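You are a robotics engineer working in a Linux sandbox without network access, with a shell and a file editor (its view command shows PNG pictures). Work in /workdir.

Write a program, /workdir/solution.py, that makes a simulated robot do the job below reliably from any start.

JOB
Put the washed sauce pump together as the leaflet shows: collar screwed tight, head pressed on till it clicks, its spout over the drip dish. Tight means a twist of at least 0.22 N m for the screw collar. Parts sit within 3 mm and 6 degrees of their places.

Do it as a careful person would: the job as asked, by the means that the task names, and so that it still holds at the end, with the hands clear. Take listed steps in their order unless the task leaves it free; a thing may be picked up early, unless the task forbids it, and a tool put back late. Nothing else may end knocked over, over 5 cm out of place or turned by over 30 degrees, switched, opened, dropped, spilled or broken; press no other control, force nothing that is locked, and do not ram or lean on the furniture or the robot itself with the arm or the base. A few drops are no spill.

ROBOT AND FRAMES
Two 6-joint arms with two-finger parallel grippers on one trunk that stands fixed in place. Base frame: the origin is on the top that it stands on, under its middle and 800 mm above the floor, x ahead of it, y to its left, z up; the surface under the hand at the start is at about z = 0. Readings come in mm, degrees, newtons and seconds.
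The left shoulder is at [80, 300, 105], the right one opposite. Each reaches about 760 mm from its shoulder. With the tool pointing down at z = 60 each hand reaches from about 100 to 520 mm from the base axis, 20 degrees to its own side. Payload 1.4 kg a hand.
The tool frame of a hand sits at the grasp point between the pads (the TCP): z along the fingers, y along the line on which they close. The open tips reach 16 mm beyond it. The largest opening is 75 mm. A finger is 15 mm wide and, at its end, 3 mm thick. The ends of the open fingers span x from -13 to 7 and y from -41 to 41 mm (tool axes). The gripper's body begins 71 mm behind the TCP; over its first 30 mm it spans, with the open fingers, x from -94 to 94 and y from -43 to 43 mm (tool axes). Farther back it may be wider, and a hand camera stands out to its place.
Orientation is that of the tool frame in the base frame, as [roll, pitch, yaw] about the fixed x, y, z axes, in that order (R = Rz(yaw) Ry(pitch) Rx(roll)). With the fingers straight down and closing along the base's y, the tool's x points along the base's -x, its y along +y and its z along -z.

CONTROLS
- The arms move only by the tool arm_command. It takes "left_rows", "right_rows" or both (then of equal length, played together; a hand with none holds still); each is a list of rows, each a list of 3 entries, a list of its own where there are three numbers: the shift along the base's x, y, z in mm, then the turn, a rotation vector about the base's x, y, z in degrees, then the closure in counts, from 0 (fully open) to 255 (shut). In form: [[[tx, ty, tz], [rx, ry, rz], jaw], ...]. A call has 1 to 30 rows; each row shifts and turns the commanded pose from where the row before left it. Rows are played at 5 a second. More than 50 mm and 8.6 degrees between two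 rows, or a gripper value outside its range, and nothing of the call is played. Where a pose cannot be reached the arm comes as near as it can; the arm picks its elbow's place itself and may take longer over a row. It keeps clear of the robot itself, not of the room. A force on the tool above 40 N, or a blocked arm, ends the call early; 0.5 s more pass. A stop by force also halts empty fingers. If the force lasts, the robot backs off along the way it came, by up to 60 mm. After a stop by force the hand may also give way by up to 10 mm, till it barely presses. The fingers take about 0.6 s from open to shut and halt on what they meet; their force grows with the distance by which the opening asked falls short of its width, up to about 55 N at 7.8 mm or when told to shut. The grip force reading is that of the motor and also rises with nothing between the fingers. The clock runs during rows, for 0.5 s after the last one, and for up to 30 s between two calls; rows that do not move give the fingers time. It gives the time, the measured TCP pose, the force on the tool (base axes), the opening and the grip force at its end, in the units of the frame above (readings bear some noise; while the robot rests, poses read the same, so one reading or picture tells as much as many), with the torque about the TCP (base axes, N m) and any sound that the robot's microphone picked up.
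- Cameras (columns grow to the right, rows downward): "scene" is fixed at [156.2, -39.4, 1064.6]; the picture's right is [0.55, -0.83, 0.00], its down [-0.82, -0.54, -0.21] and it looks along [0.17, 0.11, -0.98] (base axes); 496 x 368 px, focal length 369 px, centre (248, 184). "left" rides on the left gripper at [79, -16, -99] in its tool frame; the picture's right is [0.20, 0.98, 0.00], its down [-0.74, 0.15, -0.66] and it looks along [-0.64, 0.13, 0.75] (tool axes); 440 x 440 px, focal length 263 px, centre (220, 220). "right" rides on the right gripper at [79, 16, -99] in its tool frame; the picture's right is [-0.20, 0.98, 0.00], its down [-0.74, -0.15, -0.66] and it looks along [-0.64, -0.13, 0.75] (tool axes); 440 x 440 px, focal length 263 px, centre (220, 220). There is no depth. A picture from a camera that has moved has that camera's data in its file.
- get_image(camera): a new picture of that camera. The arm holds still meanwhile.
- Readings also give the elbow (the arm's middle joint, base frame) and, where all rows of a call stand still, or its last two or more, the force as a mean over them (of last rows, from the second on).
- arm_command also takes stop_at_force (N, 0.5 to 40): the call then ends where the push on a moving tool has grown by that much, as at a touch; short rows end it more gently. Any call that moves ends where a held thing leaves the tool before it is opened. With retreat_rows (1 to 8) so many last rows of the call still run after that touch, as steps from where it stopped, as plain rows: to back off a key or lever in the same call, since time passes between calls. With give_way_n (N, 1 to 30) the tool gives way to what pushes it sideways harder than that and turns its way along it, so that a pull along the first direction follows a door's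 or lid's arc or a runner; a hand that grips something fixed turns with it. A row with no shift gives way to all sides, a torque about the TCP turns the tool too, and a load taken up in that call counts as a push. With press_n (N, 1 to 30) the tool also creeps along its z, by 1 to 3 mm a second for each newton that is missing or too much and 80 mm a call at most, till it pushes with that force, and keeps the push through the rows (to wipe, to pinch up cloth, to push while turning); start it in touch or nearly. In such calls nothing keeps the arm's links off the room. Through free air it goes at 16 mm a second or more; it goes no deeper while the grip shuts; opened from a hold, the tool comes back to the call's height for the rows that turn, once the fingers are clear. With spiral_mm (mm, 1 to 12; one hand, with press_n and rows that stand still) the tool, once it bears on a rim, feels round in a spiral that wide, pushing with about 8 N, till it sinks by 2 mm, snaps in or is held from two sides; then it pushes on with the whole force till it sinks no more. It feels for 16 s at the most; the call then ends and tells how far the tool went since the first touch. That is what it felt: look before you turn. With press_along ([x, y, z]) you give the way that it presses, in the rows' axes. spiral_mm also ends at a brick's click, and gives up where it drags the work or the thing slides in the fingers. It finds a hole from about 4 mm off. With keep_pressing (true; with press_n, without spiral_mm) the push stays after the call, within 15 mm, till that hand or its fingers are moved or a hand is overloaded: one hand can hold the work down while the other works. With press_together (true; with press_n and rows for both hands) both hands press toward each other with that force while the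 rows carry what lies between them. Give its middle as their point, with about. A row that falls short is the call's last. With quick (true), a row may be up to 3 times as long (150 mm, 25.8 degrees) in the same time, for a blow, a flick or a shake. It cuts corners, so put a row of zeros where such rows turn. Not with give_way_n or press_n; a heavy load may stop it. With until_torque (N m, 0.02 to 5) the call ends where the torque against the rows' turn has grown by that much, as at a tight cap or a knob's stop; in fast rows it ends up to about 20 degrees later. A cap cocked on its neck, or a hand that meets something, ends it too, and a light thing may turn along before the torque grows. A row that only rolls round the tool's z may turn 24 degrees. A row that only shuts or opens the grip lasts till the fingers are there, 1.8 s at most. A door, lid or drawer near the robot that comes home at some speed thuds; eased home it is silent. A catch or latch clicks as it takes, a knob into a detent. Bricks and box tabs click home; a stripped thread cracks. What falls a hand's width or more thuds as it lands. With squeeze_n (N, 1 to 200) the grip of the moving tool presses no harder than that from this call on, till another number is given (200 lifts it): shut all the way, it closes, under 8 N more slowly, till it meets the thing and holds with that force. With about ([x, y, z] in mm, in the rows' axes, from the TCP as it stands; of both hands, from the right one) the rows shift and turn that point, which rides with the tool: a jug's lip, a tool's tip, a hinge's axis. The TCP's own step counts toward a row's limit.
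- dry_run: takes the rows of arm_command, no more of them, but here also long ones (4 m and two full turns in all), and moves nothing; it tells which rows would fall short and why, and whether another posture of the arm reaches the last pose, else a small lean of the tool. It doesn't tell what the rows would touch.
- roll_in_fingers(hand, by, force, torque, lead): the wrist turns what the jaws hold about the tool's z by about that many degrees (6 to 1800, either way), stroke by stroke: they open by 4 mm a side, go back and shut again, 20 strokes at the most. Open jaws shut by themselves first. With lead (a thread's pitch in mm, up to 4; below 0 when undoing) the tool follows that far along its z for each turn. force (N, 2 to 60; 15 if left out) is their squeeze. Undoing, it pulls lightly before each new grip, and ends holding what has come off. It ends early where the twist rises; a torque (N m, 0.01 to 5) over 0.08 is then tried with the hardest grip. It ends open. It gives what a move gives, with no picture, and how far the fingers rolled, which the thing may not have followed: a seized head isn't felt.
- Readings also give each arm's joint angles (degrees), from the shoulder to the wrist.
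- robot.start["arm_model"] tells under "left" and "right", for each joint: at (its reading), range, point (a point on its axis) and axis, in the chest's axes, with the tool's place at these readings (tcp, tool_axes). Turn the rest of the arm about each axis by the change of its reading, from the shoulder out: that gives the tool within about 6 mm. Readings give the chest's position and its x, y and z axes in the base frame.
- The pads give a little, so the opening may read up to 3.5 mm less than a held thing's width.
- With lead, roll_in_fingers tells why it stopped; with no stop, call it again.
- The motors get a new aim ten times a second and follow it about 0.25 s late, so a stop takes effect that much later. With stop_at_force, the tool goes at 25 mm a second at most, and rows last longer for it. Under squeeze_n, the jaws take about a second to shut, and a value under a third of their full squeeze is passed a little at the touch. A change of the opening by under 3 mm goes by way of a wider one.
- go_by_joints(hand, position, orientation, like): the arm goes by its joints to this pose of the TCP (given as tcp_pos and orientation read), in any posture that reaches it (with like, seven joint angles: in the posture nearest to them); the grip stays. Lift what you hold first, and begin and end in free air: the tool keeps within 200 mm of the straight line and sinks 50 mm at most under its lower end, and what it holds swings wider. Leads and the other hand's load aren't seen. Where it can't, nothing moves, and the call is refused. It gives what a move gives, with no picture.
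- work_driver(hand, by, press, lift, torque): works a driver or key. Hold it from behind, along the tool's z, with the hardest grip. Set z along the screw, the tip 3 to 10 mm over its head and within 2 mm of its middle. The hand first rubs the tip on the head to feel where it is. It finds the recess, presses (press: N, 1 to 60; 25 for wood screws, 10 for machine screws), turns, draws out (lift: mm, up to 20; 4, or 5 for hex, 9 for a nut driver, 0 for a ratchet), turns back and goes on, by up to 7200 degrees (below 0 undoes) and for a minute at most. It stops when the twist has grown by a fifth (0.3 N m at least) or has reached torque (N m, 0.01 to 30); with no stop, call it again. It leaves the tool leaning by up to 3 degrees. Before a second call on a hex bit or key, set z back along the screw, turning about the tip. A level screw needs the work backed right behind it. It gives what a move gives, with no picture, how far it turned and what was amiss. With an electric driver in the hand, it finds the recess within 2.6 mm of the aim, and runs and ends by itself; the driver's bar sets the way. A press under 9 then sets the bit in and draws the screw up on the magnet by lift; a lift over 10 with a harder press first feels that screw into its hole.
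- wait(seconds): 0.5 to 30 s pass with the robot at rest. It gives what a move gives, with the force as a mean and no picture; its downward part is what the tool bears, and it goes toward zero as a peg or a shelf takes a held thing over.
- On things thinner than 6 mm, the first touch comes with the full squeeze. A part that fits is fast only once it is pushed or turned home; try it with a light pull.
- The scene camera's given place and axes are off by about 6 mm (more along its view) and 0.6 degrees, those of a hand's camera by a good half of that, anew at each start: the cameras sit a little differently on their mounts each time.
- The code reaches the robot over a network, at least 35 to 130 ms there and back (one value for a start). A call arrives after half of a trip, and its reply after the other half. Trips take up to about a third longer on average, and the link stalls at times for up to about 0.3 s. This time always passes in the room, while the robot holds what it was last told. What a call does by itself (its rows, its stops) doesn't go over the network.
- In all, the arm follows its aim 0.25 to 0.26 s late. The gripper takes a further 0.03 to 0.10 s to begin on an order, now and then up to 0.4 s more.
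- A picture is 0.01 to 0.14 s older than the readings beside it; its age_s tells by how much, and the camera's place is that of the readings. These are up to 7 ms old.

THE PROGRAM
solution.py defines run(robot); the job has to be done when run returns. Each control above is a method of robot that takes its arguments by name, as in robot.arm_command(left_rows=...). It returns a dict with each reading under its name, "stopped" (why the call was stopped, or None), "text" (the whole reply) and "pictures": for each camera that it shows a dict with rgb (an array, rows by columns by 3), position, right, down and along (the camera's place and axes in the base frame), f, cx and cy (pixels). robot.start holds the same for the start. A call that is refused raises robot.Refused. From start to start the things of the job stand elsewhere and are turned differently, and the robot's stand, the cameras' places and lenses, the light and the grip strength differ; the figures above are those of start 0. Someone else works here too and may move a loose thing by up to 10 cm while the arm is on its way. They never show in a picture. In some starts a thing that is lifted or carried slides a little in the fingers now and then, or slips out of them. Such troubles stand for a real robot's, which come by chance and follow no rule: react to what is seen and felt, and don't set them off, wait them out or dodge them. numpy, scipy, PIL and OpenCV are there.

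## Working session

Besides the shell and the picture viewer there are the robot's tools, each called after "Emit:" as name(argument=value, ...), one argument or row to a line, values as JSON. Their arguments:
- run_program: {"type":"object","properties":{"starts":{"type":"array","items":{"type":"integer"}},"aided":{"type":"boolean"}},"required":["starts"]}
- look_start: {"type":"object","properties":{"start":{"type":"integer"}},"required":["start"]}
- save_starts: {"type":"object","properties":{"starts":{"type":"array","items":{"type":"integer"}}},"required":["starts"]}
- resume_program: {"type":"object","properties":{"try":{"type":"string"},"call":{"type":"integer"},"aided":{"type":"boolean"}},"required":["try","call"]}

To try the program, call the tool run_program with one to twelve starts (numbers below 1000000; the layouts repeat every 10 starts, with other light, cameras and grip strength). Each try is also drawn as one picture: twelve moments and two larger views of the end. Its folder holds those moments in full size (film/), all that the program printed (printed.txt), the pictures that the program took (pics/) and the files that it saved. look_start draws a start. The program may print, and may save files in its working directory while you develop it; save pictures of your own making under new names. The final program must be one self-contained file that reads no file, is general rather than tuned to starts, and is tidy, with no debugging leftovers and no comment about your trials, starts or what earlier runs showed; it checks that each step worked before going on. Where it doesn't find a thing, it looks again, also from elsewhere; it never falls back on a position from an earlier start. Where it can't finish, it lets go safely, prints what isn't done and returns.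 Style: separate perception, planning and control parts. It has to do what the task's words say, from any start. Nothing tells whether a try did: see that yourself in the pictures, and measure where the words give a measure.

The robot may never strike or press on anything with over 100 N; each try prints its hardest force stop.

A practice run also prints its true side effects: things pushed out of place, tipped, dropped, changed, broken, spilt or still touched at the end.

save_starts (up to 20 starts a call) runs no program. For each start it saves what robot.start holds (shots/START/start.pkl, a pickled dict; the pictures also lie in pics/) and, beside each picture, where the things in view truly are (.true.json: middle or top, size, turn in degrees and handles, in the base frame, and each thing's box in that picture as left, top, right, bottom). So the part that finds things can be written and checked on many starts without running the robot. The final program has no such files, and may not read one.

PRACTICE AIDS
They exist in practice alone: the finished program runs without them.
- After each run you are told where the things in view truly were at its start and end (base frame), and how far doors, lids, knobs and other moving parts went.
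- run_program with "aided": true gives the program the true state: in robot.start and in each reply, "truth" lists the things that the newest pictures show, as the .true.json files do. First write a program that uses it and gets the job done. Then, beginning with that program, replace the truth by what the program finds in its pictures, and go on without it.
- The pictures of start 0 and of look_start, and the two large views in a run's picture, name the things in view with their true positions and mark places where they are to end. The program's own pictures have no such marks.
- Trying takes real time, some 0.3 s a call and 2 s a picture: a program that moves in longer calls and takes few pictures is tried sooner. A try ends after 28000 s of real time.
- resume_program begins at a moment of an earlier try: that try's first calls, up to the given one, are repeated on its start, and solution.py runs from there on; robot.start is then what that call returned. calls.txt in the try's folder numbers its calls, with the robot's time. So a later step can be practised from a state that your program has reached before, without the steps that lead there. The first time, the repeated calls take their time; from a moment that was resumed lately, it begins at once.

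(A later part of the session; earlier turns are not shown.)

View /workdir/runs/002_start1/pics/000_scene.png

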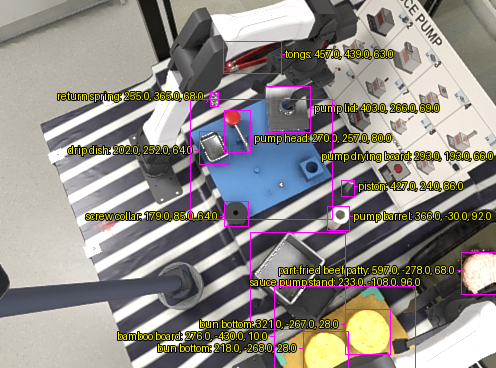

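```bash
cd /workdir; mkdir -p dev/v; cat > dev/tab.py <<'E'
import json,pickle,numpy as np
names=['sauce pump stand','pump drying board','pump lid','pump barrel','return spring','piston','drip dish','screw collar','pump head']
T={}
for s in range(20):
    t=json.load(open(f'shots/{s}/pics/000_scene.true.json'))['things']
    T[s]={x['name']:x for x in t}
for n in names:
    print(n)
    for s in range(20):
        x=T[s].get(n)
        if x: print('  ',s,x['centre'],x['size'],x['yaw'],x['tilt'],x['foot_top_z'], {k:v for k,v in x.items() if k not in('name','centre','size','yaw','tilt','foot_top_z','box')})
        else: print('  ',s,None)
for s in range(20):
    d=pickle.load(open(f'shots/{s}/start.pkl','rb'));p=d['pictures']['scene']
    print(s,p['position'],p['along'],p['f'],d['pictures']['left']['f'],d['left_tcp_pos'],d['right_tcp_pos'],sorted(set(T[s])-set(names)))
E
python3 dev/tab.py
python3 -c "
import cv2,numpy as np
for k in range(0,10,4):
    ims=[cv2.resize(cv2.imread(f'shots/{s}/pics/000_scene.png'),None,fx=2,fy=2,interpolation=cv2.INTER_CUBIC) for s in range(k,k+4)]
    cv2.imwrite(f'dev/v/sc{k}.png',np.vstack([np.hstack(ims[:2]),np.hstack(ims[2:])]))
"
```

```text
sauce pump stand
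   0 [314.0, -145.0, 97.0] [124.0, 167.0, 100.0] -97.0 2 [44.0, 150.0] {}
   1 [233.0, -108.0, 96.0] [124.0, 167.0, 100.0] 24.0 2 [43.0, 150.0] {}
   2 [340.0, -124.0, 98.0] [124.0, 167.0, 100.0] -128.0 3 [43.0, 154.0] {}
   3 [355.0, -119.0, 98.0] [124.0, 167.0, 100.0] -25.0 0 [48.0, 148.0] {}
   4 [313.0, -106.0, 98.0] [124.0, 167.0, 100.0] 174.0 2 [46.0, 151.0] {}
   5 [325.0, -211.0, 96.0] [124.0, 167.0, 100.0] -27.0 3 [40.0, 152.0] {}
   6 [252.0, -130.0, 98.0] [124.0, 167.0, 100.0] -90.0 0 [48.0, 148.0] {}
   7 [340.0, -168.0, 98.0] [124.0, 167.0, 100.0] -142.0 2 [44.0, 152.0] {}
   8 [255.0, -137.0, 98.0] [124.0, 167.0, 100.0] -88.0 0 [48.0, 148.0] {}
   9 [232.0, -123.0, 98.0] [124.0, 167.0, 100.0] -94.0 0 [48.0, 148.0] {}
   10 [314.0, -145.0, 97.0] [124.0, 167.0, 100.0] -97.0 2 [44.0, 150.0] {}
   11 [233.0, -108.0, 96.0] [124.0, 167.0, 100.0] 24.0 2 [43.0, 150.0] {}
   12 [340.0, -124.0, 98.0] [124.0, 167.0, 100.0] -128.0 3 [43.0, 154.0] {}
   13 [355.0, -119.0, 98.0] [124.0, 167.0, 100.0] -25.0 0 [48.0, 148.0] {}
   14 [313.0, -106.0, 98.0] [124.0, 167.0, 100.0] 174.0 2 [46.0, 151.0] {}
   15 [325.0, -211.0, 96.0] [124.0, 167.0, 100.0] -27.0 3 [40.0, 152.0] {}
   16 [252.0, -130.0, 98.0] [124.0, 167.0, 100.0] -90.0 0 [48.0, 148.0] {}
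   17 [340.0, -168.0, 98.0] [124.0, 167.0, 100.0] -142.0 2 [44.0, 152.0] {}
   18 [255.0, -137.0, 98.0] [124.0, 167.0, 100.0] -88.0 0 [48.0, 148.0] {}
   19 [232.0, -123.0, 98.0] [124.0, 167.0, 100.0] -94.0 0 [48.0, 148.0] {}
pump drying board
   0 [392.0, 140.0, 66.0] [250.0, 250.0, 36.0] -90.0 0 [48.0, 84.0] {}
   1 [293.0, 193.0, 66.0] [250.0, 250.0, 36.0] -89.0 0 [48.0, 84.0] {}
   2 [342.0, 140.0, 66.0] [250.0, 250.0, 36.0] -90.0 0 [48.0, 84.0] {}
   3 [344.0, 155.0, 66.0] [250.0, 250.0, 36.0] -96.0 0 [48.0, 84.0] {}
   4 [383.0, 150.0, 66.0] [250.0, 250.0, 36.0] -92.0 0 [48.0, 84.0] {}
   5 [342.0, 90.0, 66.0] [250.0, 250.0, 36.0] -90.0 0 [48.0, 84.0] {}
   6 [292.0, 90.0, 66.0] [250.0, 250.0, 36.0] -90.0 0 [48.0, 84.0] {}
   7 [340.0, 86.0, 66.0] [250.0, 250.0, 36.0] -90.0 0 [48.0, 84.0] {}
   8 [292.0, 90.0, 66.0] [250.0, 250.0, 36.0] -90.0 0 [48.0, 84.0] {}
   9 [292.0, 90.0, 66.0] [250.0, 250.0, 36.0] -90.0 0 [48.0, 84.0] {}
   10 [392.0, 140.0, 66.0] [250.0, 250.0, 36.0] -90.0 0 [48.0, 84.0] {}
   11 [293.0, 193.0, 66.0] [250.0, 250.0, 36.0] -89.0 0 [48.0, 84.0] {}
   12 [342.0, 140.0, 66.0] [250.0, 250.0, 36.0] -90.0 0 [48.0, 84.0] {}
   13 [344.0, 155.0, 66.0] [250.0, 250.0, 36.0] -96.0 0 [48.0, 84.0] {}
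   14 [383.0, 150.0, 66.0] [250.0, 250.0, 36.0] -92.0 0 [48.0, 84.0] {}
   15 [342.0, 90.0, 66.0] [250.0, 250.0, 36.0] -90.0 0 [48.0, 84.0] {}
   16 [292.0, 90.0, 66.0] [250.0, 250.0, 36.0] -90.0 0 [48.0, 84.0] {}
   17 [340.0, 86.0, 66.0] [250.0, 250.0, 36.0] -90.0 0 [48.0, 84.0] {}
   18 [292.0, 90.0, 66.0] [250.0, 250.0, 36.0] -90.0 0 [48.0, 84.0] {}
   19 [292.0, 90.0, 66.0] [250.0, 250.0, 36.0] -90.0 0 [48.0, 84.0] {}
pump lid
   0 [509.0, 227.0, 68.0] [116.0, 96.0, 29.0] 60.0 5 [47.0, 89.0] {}
   1 [403.0, 266.0, 69.0] [116.0, 96.0, 29.0] 68.0 0 [54.0, 83.0] {}
   2 [410.0, 195.0, 69.0] [116.0, 96.0, 29.0] -90.0 0 [54.0, 83.0] {}
   3 [456.0, 228.0, 68.0] [116.0, 96.0, 29.0] -107.0 5 [46.0, 89.0] {}
   4 [453.0, 203.0, 69.0] [116.0, 96.0, 29.0] -92.0 0 [54.0, 83.0] {}
   5 [410.0, 145.0, 69.0] [116.0, 96.0, 29.0] -90.0 0 [54.0, 83.0] {}
   6 [360.0, 145.0, 69.0] [116.0, 96.0, 29.0] -90.0 0 [54.0, 83.0] {}
   7 [408.0, 141.0, 69.0] [116.0, 96.0, 29.0] -90.0 0 [54.0, 83.0] {}
   8 [377.0, 163.0, 69.0] [116.0, 96.0, 29.0] -151.0 0 [54.0, 83.0] {}
   9 [360.0, 145.0, 69.0] [116.0, 96.0, 29.0] -90.0 0 [54.0, 83.0] {}
   10 [509.0, 227.0, 68.0] [116.0, 96.0, 29.0] 60.0 5 [47.0, 89.0] {}
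   11 [403.0, 266.0, 69.0] [116.0, 96.0, 29.0] 68.0 0 [54.0, 83.0] {}
   12 [410.0, 195.0, 69.0] [116.0, 96.0, 29.0] -90.0 0 [54.0, 83.0] {}
   13 [456.0, 228.0, 68.0] [116.0, 96.0, 29.0] -107.0 5 [46.0, 89.0] {}
   14 [453.0, 203.0, 69.0] [116.0, 96.0, 29.0] -92.0 0 [54.0, 83.0] {}
   15 [410.0, 145.0, 69.0] [116.0, 96.0, 29.0] -90.0 0 [54.0, 83.0] {}
   16 [360.0, 145.0, 69.0] [116.0, 96.0, 29.0] -90.0 0 [54.0, 83.0] {}
   17 [408.0, 141.0, 69.0] [116.0, 96.0, 29.0] -90.0 0 [54.0, 83.0] {}
   18 [377.0, 163.0, 69.0] [116.0, 96.0, 29.0] -151.0 0 [54.0, 83.0] {}
   19 [360.0, 145.0, 69.0] [116.0, 96.0, 29.0] -90.0 0 [54.0, 83.0] {}
pump barrel
   0 [524.0, -59.0, 63.0] [37.0, 37.0, 88.0] -173.0 87 [38.0, 89.0] {}
   1 [366.0, -30.0, 92.0] [37.0, 37.0, 88.0] -47.0 0 [48.0, 136.0] {}
   2 [517.0, 109.0, 92.0] [37.0, 37.0, 88.0] -21.0 0 [48.0, 136.0] {}
   3 [433.0, 106.0, 98.0] [37.0, 37.0, 88.0] 75.0 0 [54.0, 142.0] {}
   4 [551.0, -20.0, 92.0] [37.0, 37.0, 88.0] -71.0 0 [48.0, 136.0] {}
   5 [496.0, -133.0, 92.0] [37.0, 37.0, 88.0] -111.0 0 [48.0, 136.0] {}
   6 [437.0, -91.0, 92.0] [37.0, 37.0, 88.0] 108.0 0 [48.0, 136.0] {}
   7 [461.0, -13.0, 98.0] [37.0, 37.0, 88.0] 67.0 0 [54.0, 142.0] {}
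   8 [438.0, -104.0, 92.0] [37.0, 37.0, 88.0] 124.0 0 [48.0, 136.0] {}
   9 [416.0, -14.0, 98.0] [37.0, 37.0, 88.0] 42.0 0 [54.0, 142.0] {}
   10 [524.0, -59.0, 63.0] [37.0, 37.0, 88.0] -173.0 87 [38.0, 89.0] {}
   11 [366.0, -30.0, 92.0] [37.0, 37.0, 88.0] -47.0 0 [48.0, 136.0] {}
   12 [517.0, 109.0, 92.0] [37.0, 37.0, 88.0] -21.0 0 [48.0, 136.0] {}
   13 [433.0, 106.0, 98.0] [37.0, 37.0, 88.0] 75.0 0 [54.0, 142.0] {}
   14 [551.0, -20.0, 92.0] [37.0, 37.0, 88.0] -71.0 0 [48.0, 136.0] {}
   15 [496.0, -133.0, 92.0] [37.0, 37.0, 88.0] -111.0 0 [48.0, 136.0] {}
   16 [437.0, -91.0, 92.0] [37.0, 37.0, 88.0] 108.0 0 [48.0, 136.0] {}
   17 [461.0, -13.0, 98.0] [37.0, 37.0, 88.0] 67.0 0 [54.0, 142.0] {}
   18 [438.0, -104.0, 92.0] [37.0, 37.0, 88.0] 124.0 0 [48.0, 136.0] {}
   19 [416.0, -14.0, 98.0] [37.0, 37.0, 88.0] 42.0 0 [54.0, 142.0] {}
return spring
   0 [398.0, 302.0, 68.0] [19.0, 18.0, 40.0] -128.0 0 [48.0, 88.0] {}
   1 [255.0, 365.0, 68.0] [19.0, 18.0, 40.0] 106.0 0 [48.0, 88.0] {}
   2 [321.0, 75.0, 74.0] [19.0, 18.0, 40.0] -168.0 0 [54.0, 94.0] {}
   3 [269.0, 78.0, 74.0] [19.0, 18.0, 40.0] 25.0 0 [54.0, 94.0] {}
   4 [337.0, 128.0, 74.0] [19.0, 18.0, 40.0] 172.0 0 [54.0, 94.0] {}
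   5 [354.0, 255.0, 68.0] [19.0, 18.0, 40.0] 176.0 0 [48.0, 88.0] {}
   6 [184.0, 97.0, 74.0] [19.0, 18.0, 40.0] -106.0 0 [54.0, 94.0] {}
   7 [226.0, -19.0, 74.0] [19.0, 18.0, 40.0] 152.0 0 [54.0, 94.0] {}
   8 [265.0, 278.0, 68.0] [19.0, 18.0, 40.0] 178.0 0 [48.0, 88.0] {}
   9 [256.0, 67.0, 74.0] [19.0, 18.0, 40.0] 153.0 0 [54.0, 94.0] {}
   10 [398.0, 302.0, 68.0] [19.0, 18.0, 40.0] -128.0 0 [48.0, 88.0] {}
   11 [255.0, 365.0, 68.0] [19.0, 18.0, 40.0] 106.0 0 [48.0, 88.0] {}
   12 [321.0, 75.0, 74.0] [19.0, 18.0, 40.0] -168.0 0 [54.0, 94.0] {}
   13 [269.0, 78.0, 74.0] [19.0, 18.0, 40.0] 25.0 0 [54.0, 94.0] {}
   14 [337.0, 128.0, 74.0] [19.0, 18.0, 40.0] 172.0 0 [54.0, 94.0] {}
   15 [354.0, 255.0, 68.0] [19.0, 18.0, 40.0] 176.0 0 [48.0, 88.0] {}
   16 [184.0, 97.0, 74.0] [19.0, 18.0, 40.0] -106.0 0 [54.0, 94.0] {}
   17 [226.0, -19.0, 74.0] [19.0, 18.0, 40.0] 152.0 0 [54.0, 94.0] {}
   18 [265.0, 278.0, 68.0] [19.0, 18.0, 40.0] 178.0 0 [48.0, 88.0] {}
   19 [256.0, 67.0, 74.0] [19.0, 18.0, 40.0] 153.0 0 [54.0, 94.0] {}
piston
   0 [470.0, -85.0, 86.0] [20.0, 20.0, 75.0] -155.0 0 [48.0, 123.0] {}
   1 [427.0, 24.0, 86.0] [20.0, 20.0, 75.0] -86.0 0 [48.0, 123.0] {}
   2 [460.0, 85.0, 92.0] [20.0, 20.0, 75.0] -33.0 0 [54.0, 129.0] {}
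   3 [494.0, -11.0, 86.0] [20.0, 20.0, 75.0] -76.0 0 [48.0, 123.0] {}
   4 [572.0, 33.0, 86.0] [20.0, 20.0, 75.0] 144.0 0 [48.0, 123.0] {}
   5 [509.0, -68.0, 86.0] [20.0, 20.0, 75.0] 45.0 0 [48.0, 123.0] {}
   6 [475.0, 17.0, 86.0] [20.0, 20.0, 75.0] 68.0 0 [48.0, 123.0] {}
   7 [523.0, 143.0, 86.0] [20.0, 20.0, 75.0] 1.0 0 [48.0, 123.0] {}
   8 [458.0, -32.0, 86.0] [20.0, 20.0, 75.0] 66.0 0 [48.0, 123.0] {}
   9 [342.0, 43.0, 92.0] [20.0, 20.0, 75.0] 129.0 0 [54.0, 129.0] {}
   10 [470.0, -85.0, 86.0] [20.0, 20.0, 75.0] -155.0 0 [48.0, 123.0] {}
   11 [427.0, 24.0, 86.0] [20.0, 20.0, 75.0] -86.0 0 [48.0, 123.0] {}
   12 [460.0, 85.0, 92.0] [20.0, 20.0, 75.0] -33.0 0 [54.0, 129.0] {}
   13 [494.0, -11.0, 86.0] [20.0, 20.0, 75.0] -76.0 0 [48.0, 123.0] {}
   14 [572.0, 33.0, 86.0] [20.0, 20.0, 75.0] 144.0 0 [48.0, 123.0] {}
   15 [509.0, -68.0, 86.0] [20.0, 20.0, 75.0] 45.0 0 [48.0, 123.0] {}
   16 [475.0, 17.0, 86.0] [20.0, 20.0, 75.0] 68.0 0 [48.0, 123.0] {}
   17 [523.0, 143.0, 86.0] [20.0, 20.0, 75.0] 1.0 0 [48.0, 123.0] {}
   18 [458.0, -32.0, 86.0] [20.0, 20.0, 75.0] 66.0 0 [48.0, 123.0] {}
   19 [342.0, 43.0, 92.0] [20.0, 20.0, 75.0] 129.0 0 [54.0, 129.0] {}
drip dish
   0 [284.0, 197.0, 64.0] [69.0, 49.0, 20.0] 83.0 0 [54.0, 74.0] {}
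   1 [202.0, 252.0, 64.0] [69.0, 49.0, 20.0] -89.0 0 [54.0, 74.0] {}
   2 [244.0, 276.0, 63.0] [69.0, 49.0, 20.0] 100.0 7 [48.0, 77.0] {}
   3 [269.0, 268.0, 64.0] [69.0, 49.0, 20.0] 73.0 0 [54.0, 74.0] {}
   4 [266.0, 186.0, 64.0] [69.0, 49.0, 20.0] -99.0 0 [54.0, 74.0] {}
   5 [271.0, 264.0, 58.0] [69.0, 49.0, 20.0] 4.0 0 [48.0, 68.0] {}
   6 [199.0, 231.0, 62.0] [69.0, 49.0, 20.0] -12.0 7 [48.0, 76.0] {}
   7 [244.0, 232.0, 61.0] [69.0, 49.0, 20.0] 8.0 7 [48.0, 75.0] {}
   8 [202.0, 150.0, 64.0] [69.0, 49.0, 20.0] -90.0 0 [54.0, 74.0] {}
   9 [205.0, 188.0, 64.0] [69.0, 49.0, 20.0] -91.0 0 [54.0, 74.0] {}
   10 [284.0, 197.0, 64.0] [69.0, 49.0, 20.0] 83.0 0 [54.0, 74.0] {}
   11 [202.0, 252.0, 64.0] [69.0, 49.0, 20.0] -89.0 0 [54.0, 74.0] {}
   12 [244.0, 276.0, 63.0] [69.0, 49.0, 20.0] 100.0 7 [48.0, 77.0] {}
   13 [269.0, 268.0, 64.0] [69.0, 49.0, 20.0] 73.0 0 [54.0, 74.0] {}
   14 [266.0, 186.0, 64.0] [69.0, 49.0, 20.0] -99.0 0 [54.0, 74.0] {}
   15 [271.0, 264.0, 58.0] [69.0, 49.0, 20.0] 4.0 0 [48.0, 68.0] {}
   16 [199.0, 231.0, 62.0] [69.0, 49.0, 20.0] -12.0 7 [48.0, 76.0] {}
   17 [244.0, 232.0, 61.0] [69.0, 49.0, 20.0] 8.0 7 [48.0, 75.0] {}
   18 [202.0, 150.0, 64.0] [69.0, 49.0, 20.0] -90.0 0 [54.0, 74.0] {}
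   19 [205.0, 188.0, 64.0] [69.0, 49.0, 20.0] -91.0 0 [54.0, 74.0] {}
screw collar
   0 [283.0, 19.0, 63.0] [52.0, 52.0, 20.0] 178.0 12 [46.0, 80.0] {}
   1 [179.0, 85.0, 64.0] [52.0, 52.0, 20.0] 17.0 0 [54.0, 74.0] {}
   2 [228.0, 66.0, 64.0] [52.0, 52.0, 20.0] 145.0 0 [54.0, 74.0] {}
   3 [365.0, 118.0, 64.0] [52.0, 52.0, 20.0] -2.0 0 [54.0, 74.0] {}
   4 [282.0, 55.0, 64.0] [52.0, 52.0, 20.0] 126.0 0 [54.0, 74.0] {}
   5 [232.0, 60.0, 64.0] [52.0, 52.0, 20.0] -91.0 0 [54.0, 74.0] {}
   6 [204.0, 15.0, 64.0] [52.0, 52.0, 20.0] -90.0 0 [54.0, 74.0] {}
   7 [241.0, 106.0, 64.0] [52.0, 52.0, 20.0] 162.0 0 [54.0, 74.0] {}
   8 [194.0, 254.0, 58.0] [52.0, 52.0, 20.0] 56.0 0 [48.0, 68.0] {}
   9 [171.0, 13.0, 64.0] [52.0, 52.0, 20.0] -48.0 0 [54.0, 74.0] {}
   10 [283.0, 19.0, 63.0] [52.0, 52.0, 20.0] 178.0 12 [46.0, 80.0] {}
   11 [179.0, 85.0, 64.0] [52.0, 52.0, 20.0] 17.0 0 [54.0, 74.0] {}
   12 [228.0, 66.0, 64.0] [52.0, 52.0, 20.0] 145.0 0 [54.0, 74.0] {}
   13 [365.0, 118.0, 64.0] [52.0, 52.0, 20.0] -2.0 0 [54.0, 74.0] {}
   14 [282.0, 55.0, 64.0] [52.0, 52.0, 20.0] 126.0 0 [54.0, 74.0] {}
   15 [232.0, 60.0, 64.0] [52.0, 52.0, 20.0] -91.0 0 [54.0, 74.0] {}
   16 [204.0, 15.0, 64.0] [52.0, 52.0, 20.0] -90.0 0 [54.0, 74.0] {}
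   17 [241.0, 106.0, 64.0] [52.0, 52.0, 20.0] 162.0 0 [54.0, 74.0] {}
   18 [194.0, 254.0, 58.0] [52.0, 52.0, 20.0] 56.0 0 [48.0, 68.0] {}
   19 [171.0, 13.0, 64.0] [52.0, 52.0, 20.0] -48.0 0 [54.0, 74.0] {}
pump head
   0 [370.0, 205.0, 80.0] [39.0, 106.0, 33.0] 0.0 1 [63.0, 97.0] {}
   1 [270.0, 257.0, 80.0] [39.0, 106.0, 33.0] 1.0 1 [63.0, 97.0] {}
   2 [320.0, 205.0, 80.0] [39.0, 106.0, 33.0] 0.0 1 [63.0, 97.0] {}
   3 [329.0, 222.0, 80.0] [39.0, 106.0, 33.0] -6.0 1 [63.0, 97.0] {}
   4 [312.0, 297.0, 62.0] [39.0, 106.0, 33.0] -78.0 4 [42.0, 82.0] {}
   5 [283.0, 149.0, 68.0] [39.0, 106.0, 33.0] 100.0 3 [48.0, 88.0] {}
   6 [270.0, 155.0, 80.0] [39.0, 106.0, 33.0] 0.0 1 [63.0, 97.0] {}
   7 [318.0, 151.0, 80.0] [39.0, 106.0, 33.0] 0.0 1 [63.0, 97.0] {}
   8 [270.0, 155.0, 80.0] [39.0, 106.0, 33.0] 0.0 1 [63.0, 97.0] {}
   9 [270.0, 155.0, 80.0] [39.0, 106.0, 33.0] 0.0 1 [63.0, 97.0] {}
   10 [370.0, 205.0, 80.0] [39.0, 106.0, 33.0] 0.0 1 [63.0, 97.0] {}
   11 [270.0, 257.0, 80.0] [39.0, 106.0, 33.0] 1.0 1 [63.0, 97.0] {}
   12 [320.0, 205.0, 80.0] [39.0, 106.0, 33.0] 0.0 1 [63.0, 97.0] {}
   13 [329.0, 222.0, 80.0] [39.0, 106.0, 33.0] -6.0 1 [63.0, 97.0] {}
   14 [312.0, 297.0, 62.0] [39.0, 106.0, 33.0] -78.0 4 [42.0, 82.0] {}
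   15 [283.0, 149.0, 68.0] [39.0, 106.0, 33.0] 100.0 3 [48.0, 88.0] {}
   16 [270.0, 155.0, 80.0] [39.0, 106.0, 33.0] 0.0 1 [63.0, 97.0] {}
   17 [318.0, 151.0, 80.0] [39.0, 106.0, 33.0] 0.0 1 [63.0, 97.0] {}
   18 [270.0, 155.0, 80.0] [39.0, 106.0, 33.0] 0.0 1 [63.0, 97.0] {}
   19 [270.0, 155.0, 80.0] [39.0, 106.0, 33.0] 0.0 1 [63.0, 97.0] {}
0 [ 156.2  -39.4 1064.6] [ 0.1717  0.1133 -0.9786] 369.1 263.0 [397.5, 296.8, 109.7] [397.8, -297.1, 117.9] ['bun bottom', 'dial', 'kitchen timer', 'tomato slice', 'tongs']
1 [  92.1 -153.9 1052.9] [ 0.1421  0.2822 -0.9488] 453.4 263.0 [397.4, 296.1, 106.9] [397.5, -296.2, 118.0] ['bamboo board', 'bun bottom', 'drip tray', 'part-fried beef patty', 'tomato slice', 'tongs']
2 [   7.7  -35.8 1032.7] [ 0.3422  0.1342 -0.93  ] 475.1 263.0 [397.3, 296.9, 110.1] [398.2, -296.7, 118.0] ['bamboo board', 'bun bottom', 'kitchen timer', 'tomato slice', 'tongs', 'valve ball']
3 [ 152.9 -102.3 1053.3] [ 0.1404  0.2191 -0.9655] 466.3 263.0 [396.5, 296.7, 109.7] [397.2, -296.7, 117.7] ['bun bottom', 'dial', 'kitchen timer', 'tomato slice', 'tongs', 'valve ball']
4 [  40.2 -345.4 1346.6] [ 0.217   0.3378 -0.9159] 505.5 263.0 [397.1, 297.0, 109.3] [397.7, -296.6, 117.1] ['bun bottom', 'dial', 'kitchen timer', 'tomato slice', 'tongs', 'valve ball']
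5 [ 123.8  -36.7 1055.5] [ 0.156   0.1076 -0.9819] 382.4 263.0 [396.7, 296.3, 111.4] [397.0, -298.0, 119.2] ['bun bottom', 'dial', 'kitchen timer', 'tomato slice', 'tongs']
6 [  76.9 -191.9 1020.1] [ 0.1637  0.2804 -0.9458] 479.4 263.0 [396.7, 296.4, 109.9] [397.2, -296.7, 118.0] ['bun bottom', 'dial', 'kitchen timer', 'part-fried beef patty', 'tomato slice', 'tongs', 'valve ball']
7 [  86.3   47.3 1042.7] [ 0.1952 -0.0421 -0.9799] 380.1 263.0 [397.6, 297.0, 122.2] [398.2, -298.8, 125.6] ['bamboo board', 'bun bottom', 'dial', 'kitchen timer', 'tomato slice', 'tongs']
8 [-65.6  69.2 989.9] [ 0.3489 -0.0343 -0.9366] 414.1 263.0 [397.3, 296.6, 125.7] [398.8, -297.2, 127.5] ['bamboo board', 'bun bottom', 'kitchen timer', 'part-fried beef patty', 'tomato slice', 'tongs']
9 [  53.4  -59.3 1030.8] [ 0.2203  0.0906 -0.9712] 399.2 263.0 [397.6, 296.5, 109.5] [397.7, -296.8, 117.6] ['bun bottom', 'dial', 'kitchen timer', 'part-fried beef patty', 'tomato slice', 'tongs']
10 [ 199.4 -156.5 1056.8] [ 0.1192  0.2348 -0.9647] 432.1 263.0 [397.8, 296.6, 109.5] [397.4, -297.1, 117.8] ['bun bottom', 'dial', 'kitchen timer', 'tomato slice', 'tongs']
11 [  24.  -208.2 1023. ] [ 0.2069  0.3488 -0.9141] 460.2 263.0 [397.6, 296.0, 107.1] [397.7, -296.2, 118.3] ['bamboo board', 'bun bottom', 'drip tray', 'part-fried beef patty', 'tomato slice', 'tongs']
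12 [  94.9 -212.8 1027.6] [ 0.1862  0.337  -0.9229] 494.7 263.0 [397.4, 296.8, 110.1] [398.1, -296.7, 118.1] ['bun bottom', 'dial', 'kitchen timer', 'tomato slice', 'tongs', 'valve ball']
13 [ 115.5  -28.9 1052.7] [ 0.2258  0.1307 -0.9654] 441.4 263.0 [396.6, 296.6, 109.7] [397.4, -296.6, 117.8] ['bun bottom', 'dial', 'kitchen timer', 'tomato slice', 'tongs']
14 [ 204.6 -145.  1063.1] [ 0.1121  0.2315 -0.9663] 448.2 263.0 [396.9, 296.8, 109.1] [398.0, -296.6, 117.2] ['bun bottom', 'dial', 'kitchen timer', 'tomato slice', 'tongs', 'valve ball']
15 [  19.2   17.1 1026.8] [ 0.3151  0.0189 -0.9489] 464.6 263.0 [396.8, 296.4, 111.0] [397.2, -299.4, 119.1] ['bun bottom', 'dial', 'kitchen timer', 'tomato slice', 'tongs', 'valve ball']
16 [  99.  -196.2 1022.8] [ 0.1409  0.2817 -0.9491] 481.1 263.0 [396.9, 296.6, 109.7] [397.2, -296.7, 118.1] ['bun bottom', 'dial', 'kitchen timer', 'part-fried beef patty', 'tomato slice', 'tongs', 'valve ball']
17 [  74.9 -245.5 1002.8] [ 0.2107  0.3319 -0.9195] 473.4 263.0 [397.7, 297.1, 110.2] [397.0, -298.3, 118.3] ['bun bottom', 'dial', 'kitchen timer', 'tomato slice', 'tongs', 'valve ball']
18 [  34.3 -149.  1010.8] [ 0.2263  0.2305 -0.9464] 434.2 263.0 [397.5, 296.6, 125.7] [399.2, -297.0, 127.7] ['bun bottom', 'dial', 'kitchen timer', 'part-fried beef patty', 'tomato slice', 'tongs', 'valve ball']
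19 [  63.   232.7 1000.2] [ 0.1835 -0.2323 -0.9552] 412.1 263.0 [397.4, 296.5, 109.6] [398.0, -296.7, 117.4] ['bamboo board', 'bun bottom', 'drip tray', 'part-fried beef patty', 'tomato slice', 'tongs']
```

View /workdir/dev/v/sc0.png

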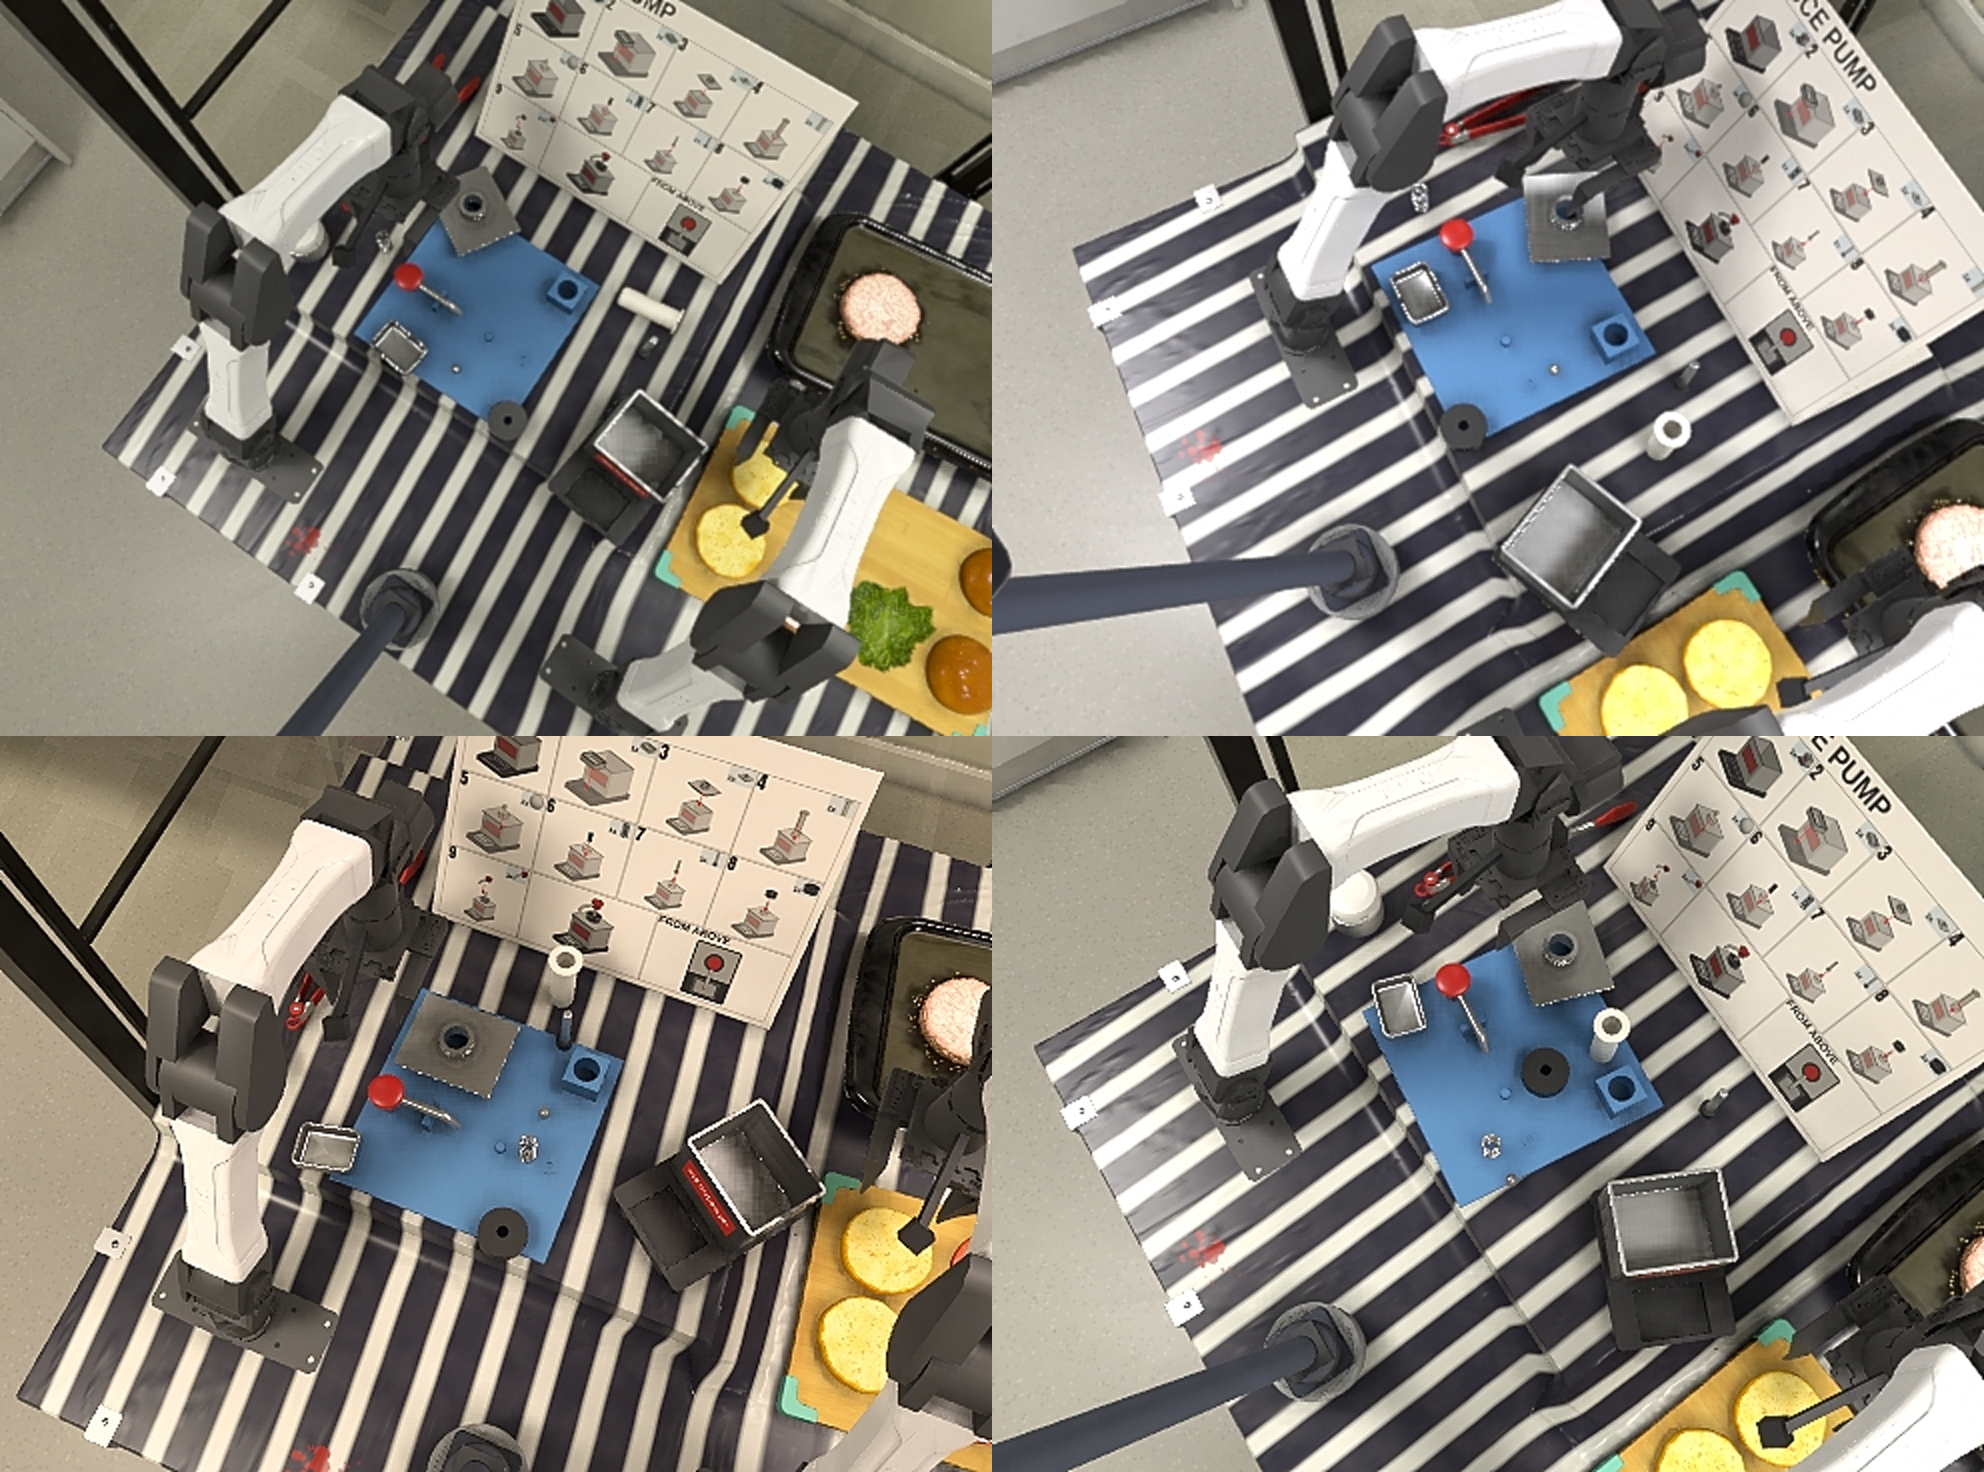

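```bash
cd /workdir; python3 -c "
import cv2,numpy as np,json
ims=[cv2.resize(cv2.imread(f'shots/{s}/pics/000_scene.png'),None,fx=1.35,fy=1.35,interpolation=cv2.INTER_CUBIC) for s in range(4,10)]
cv2.imwrite(f'dev/v/a.png',np.vstack([np.hstack(ims[:3]),np.hstack(ims[3:])]))
for s in range(20):
    for c in ('scene','left'):
        for x in json.load(open(f'shots/{s}/pics/000_{c}.true.json'))['things']:
            if 'ball' in x['name'] and c=='scene': print(s,x)
"
```

```text
2 {'name': 'valve ball', 'centre': [371.0, 75.0, 61.0], 'size': [14.0, 14.0, 14.0], 'yaw': 41.0, 'tilt': 0, 'foot_top_z': [54.0, 68.0], 'box': [269, 185, 275, 192]}
3 {'name': 'valve ball', 'centre': [269.0, 38.0, 61.0], 'size': [14.0, 14.0, 14.0], 'yaw': 54.0, 'tilt': 0, 'foot_top_z': [54.0, 68.0], 'box': [257, 219, 263, 225]}
4 {'name': 'valve ball', 'centre': [378.0, 217.0, 61.0], 'size': [14.0, 14.0, 14.0], 'yaw': -59.0, 'tilt': 0, 'foot_top_z': [54.0, 68.0]}
6 {'name': 'valve ball', 'centre': [317.0, -47.0, 55.0], 'size': [14.0, 14.0, 14.0], 'yaw': 139.0, 'tilt': 97, 'foot_top_z': [46.0, 64.0], 'box': [312, 231, 319, 238]}
12 {'name': 'valve ball', 'centre': [371.0, 75.0, 61.0], 'size': [14.0, 14.0, 14.0], 'yaw': 41.0, 'tilt': 0, 'foot_top_z': [54.0, 68.0], 'box': [295, 185, 301, 191]}
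14 {'name': 'valve ball', 'centre': [378.0, 217.0, 61.0], 'size': [14.0, 14.0, 14.0], 'yaw': -59.0, 'tilt': 0, 'foot_top_z': [54.0, 68.0]}
15 {'name': 'valve ball', 'centre': [263.0, -67.0, 55.0], 'size': [14.0, 14.0, 14.0], 'yaw': 144.0, 'tilt': 0, 'foot_top_z': [48.0, 62.0], 'box': [289, 212, 295, 218]}
16 {'name': 'valve ball', 'centre': [317.0, -47.0, 55.0], 'size': [14.0, 14.0, 14.0], 'yaw': 139.0, 'tilt': 97, 'foot_top_z': [46.0, 64.0], 'box': [310, 229, 317, 236]}
17 {'name': 'valve ball', 'centre': [346.0, 34.0, 61.0], 'size': [14.0, 14.0, 14.0], 'yaw': 29.0, 'tilt': 0, 'foot_top_z': [54.0, 68.0], 'box': [280, 188, 287, 195]}
18 {'name': 'valve ball', 'centre': [194.0, -44.0, 55.0], 'size': [14.0, 14.0, 14.0], 'yaw': -140.0, 'tilt': 0, 'foot_top_z': [48.0, 62.0], 'box': [266, 243, 272, 249]}
```

View /workdir/dev/v/a.png

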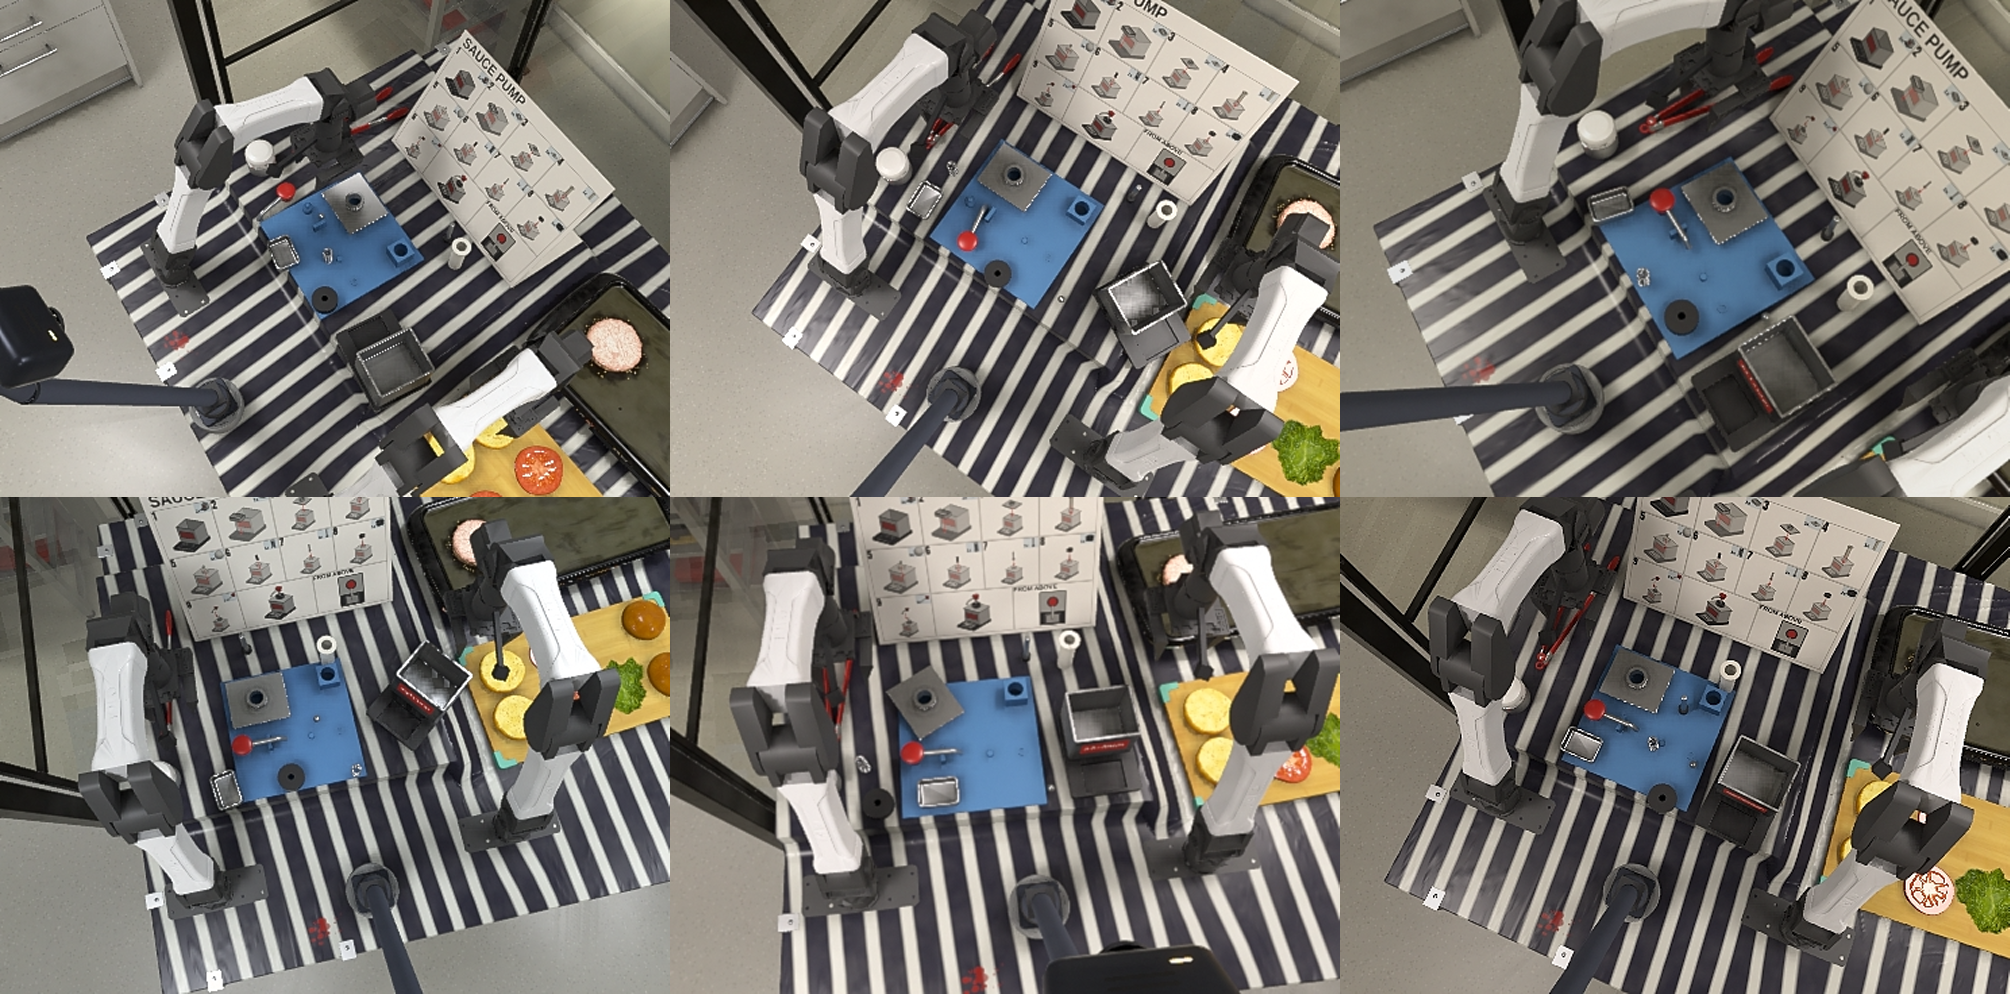

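```bash
cd /workdir; mkdir -p dev/src; cat > dev/k0.py <<'E'
import pickle,numpy as np
from scipy.spatial.transform import Rotation as Rot
np.set_printoptions(precision=3,suppress=True,linewidth=160)
for s in (0,7,8):
  d=pickle.load(open(f'shots/{s}/start.pkl','rb'))
  for h in ('left','right'):
    m=d['arm_model'][h]
    P=np.array(m['point']);A=np.array(m['axis']);at=np.array(m['at'])
    tcp=np.array(m['tcp']);R=np.array(m['tool_axes']).T
    goal=np.array([0,0,0,90,0,90,0.])
    P=P.copy();A=A.copy()
    for j in range(7):
        if j==2: continue
        Q=Rot.from_rotvec(A[j]/np.linalg.norm(A[j])*np.radians(goal[j]-at[j])).as_matrix()
        P[j+1:]=(P[j+1:]-P[j])@Q.T+P[j];A[j+1:]=A[j+1:]@Q.T
        tcp=Q@(tcp-P[j])+P[j];R=Q@R
    print(s,h,P.round(1).tolist(),A.round(3).tolist(),tcp,R.round(3).tolist(),d['chest position'],d['pictures'][h]['position'],d[h+'_tcp_pos'])
    Rt=Rot.from_euler('xyz',d[h+'_orientation'],degrees=True).as_matrix();p=d['pictures'][h]
    print('   cam',Rt.T@(p['position']-d[h+'_tcp_pos']),Rt.T@p['right'],Rt.T@p['down'],Rt.T@p['along'])
E
python3 dev/k0.py; python3 -c "import numba" ; python3 -c "import torch"; python3 -c "import sklearn"; python3 -c "import matplotlib"; which gcc cc g++
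```

```text
0 left [[60.0, 300.0, -40.9], [80.0, 299.9, 0.0], [80.0, 299.9, 0.0], [80.0, 300.0, 264.1], [324.9, 300.0, 324.0], [398.9, 299.9, 363.6], [434.3, 299.9, 324.0]] [[0.0, 0.0, -1.0], [0.0, 1.0, 0.0], [0.0, 0.0, 0.0], [0.0, 1.0, -0.0], [0.0, 1.0, 0.0], [0.0, -0.0, 1.0], [-1.0, 0.0, -0.0]] [565.274 299.931 280.005] [[0.0, 0.0, 1.0], [0.0, 1.0, -0.0], [-1.0, -0.0, 0.0]] [-0.1, -0.0, 105.1] [320.7 280.8 210.5] [397.5, 296.8, 109.7]
   cam [ 79.095 -16.212 -98.975] [0.203 0.979 0.   ] [-0.739  0.154 -0.656] [-0.642  0.133  0.755]
0 right [[60.0, -300.0, -40.9], [80.0, -300.0, 0.0], [80.0, -300.0, 0.0], [80.0, -300.0, 264.1], [325.0, -300.0, 324.0], [399.0, -300.0, 363.6], [434.2, -300.0, 324.0]] [[0.0, 0.0, 1.0], [-0.0, 1.0, 0.0], [0.0, 0.0, 0.0], [-0.0, 1.0, -0.0], [-0.0, 1.0, -0.0], [-0.0, 0.0, -1.0], [1.0, 0.0, -0.0]] [ 565.22  -299.964  280.074] [[-0.0, -0.0, 1.0], [-0.0, 1.0, 0.0], [-1.0, -0.0, -0.0]] [-0.1, -0.0, 105.1] [ 323.7 -280.1  219.2] [397.8, -297.1, 117.9]
   cam [ 77.792  17.214 -98.456] [-0.202  0.979  0.   ] [-0.74  -0.152 -0.656] [-0.642 -0.132  0.755]
7 left [[60.0, 300.0, -40.9], [80.0, 299.9, 0.0], [80.0, 299.9, 0.0], [79.9, 300.0, 264.1], [324.9, 299.9, 324.1], [399.0, 300.0, 363.6], [434.2, 300.0, 324.1]] [[0.0, 0.0, -1.0], [0.0, 1.0, 0.0], [0.0, 0.0, 0.0], [0.0, 1.0, 0.0], [0.0, 1.0, 0.0], [0.0, -0.0, 1.0], [-1.0, 0.0, 0.0]] [565.231 299.987 280.052] [[-0.0, 0.0, 1.0], [-0.0, 1.0, -0.0], [-1.0, -0.0, -0.0]] [-0.0, -0.1, 105.1] [321.  280.6 223. ] [397.6, 297.0, 122.2]
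   cam [ 78.723 -16.612 -99.116] [ 0.202  0.979 -0.001] [-0.74   0.152 -0.655] [-0.642  0.133  0.755]
7 right [[60.0, -300.0, -40.9], [80.0, -300.0, 0.0], [80.0, -300.0, 0.0], [80.0, -300.0, 264.0], [325.0, -299.9, 324.0], [399.0, -300.0, 363.5], [434.3, -300.0, 324.0]] [[0.0, 0.0, 1.0], [-0.0, 1.0, 0.0], [0.0, 0.0, 0.0], [-0.0, 1.0, 0.0], [-0.0, 1.0, 0.0], [0.0, -0.0, -1.0], [1.0, 0.0, 0.0]] [ 565.306 -299.957  280.03 ] [[0.0, -0.0, 1.0], [-0.0, 1.0, 0.0], [-1.0, -0.0, 0.0]] [-0.0, -0.1, 105.1] [ 320.1 -283.5  225. ] [398.2, -298.8, 125.6]
   cam [ 79.559  15.234 -98.246] [-0.204  0.979  0.   ] [-0.738 -0.154 -0.657] [-0.643 -0.134  0.754]
8 left [[60.0, 300.0, -40.9], [80.0, 299.9, -0.0], [80.0, 299.9, -0.0], [80.0, 300.0, 264.0], [325.0, 300.0, 324.0], [398.9, 300.0, 363.5], [434.2, 300.0, 324.0]] [[0.0, 0.0, -1.0], [-0.0, 1.0, 0.0], [0.0, 0.0, 0.0], [-0.0, 1.0, 0.0], [-0.0, 1.0, 0.0], [-0.0, -0.0, 1.0], [-1.0, -0.0, 0.0]] [565.272 300.065 280.039] [[-0.0, -0.0, 1.0], [-0.0, 1.0, 0.0], [-1.0, -0.0, -0.0]] [0.0, 0.0, 104.9] [320.7 280.3 226.9] [397.3, 296.6, 125.7]
   cam [ 79.05  -16.647 -99.241] [ 0.204  0.979 -0.001] [-0.74   0.154 -0.655] [-0.641  0.134  0.756]
8 right [[60.0, -300.0, -40.9], [80.0, -300.0, 0.0], [80.0, -300.0, 0.0], [80.0, -299.9, 264.0], [324.9, -300.0, 324.1], [399.0, -300.1, 363.7], [434.3, -300.0, 324.1]] [[0.0, 0.0, 1.0], [0.0, 1.0, 0.0], [0.0, 0.0, 0.0], [0.0, 1.0, 0.0], [0.0, 1.0, 0.0], [0.0, -0.0, -1.0], [1.0, -0.0, 0.0]] [ 565.252 -300.059  280.118] [[0.0, 0.0, 1.0], [0.0, 1.0, -0.0], [-1.0, -0.0, 0.0]] [0.0, 0.0, 104.9] [ 322.1 -279.8  227.7] [398.8, -297.2, 127.5]
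   cam [ 78.64   17.438 -98.678] [-0.202  0.979 -0.001] [-0.74  -0.153 -0.655] [-0.642 -0.132  0.755]Traceback (most recent call last):
  File "<string>", line 1, in <module>
    import numba
ModuleNotFoundError: No module named 'numba'
Traceback (most recent call last):
  File "<string>", line 1, in <module>
    import torch
ModuleNotFoundError: No module named 'torch'
Traceback (most recent call last):
  File "<string>", line 1, in <module>
    import sklearn
ModuleNotFoundError: No module named 'sklearn'
Traceback (most recent call last):
  File "<string>", line 1, in <module>
    import matplotlib
ModuleNotFoundError: No module named 'matplotlib'
which: no gcc in (/usr/local/sbin:/usr/local/bin:/usr/sbin:/usr/bin:/sbin:/bin)
which: no cc in (/usr/local/sbin:/usr/local/bin:/usr/sbin:/usr/bin:/sbin:/bin)
which: no g++ in (/usr/local/sbin:/usr/local/bin:/usr/sbin:/usr/bin:/sbin:/bin)
```

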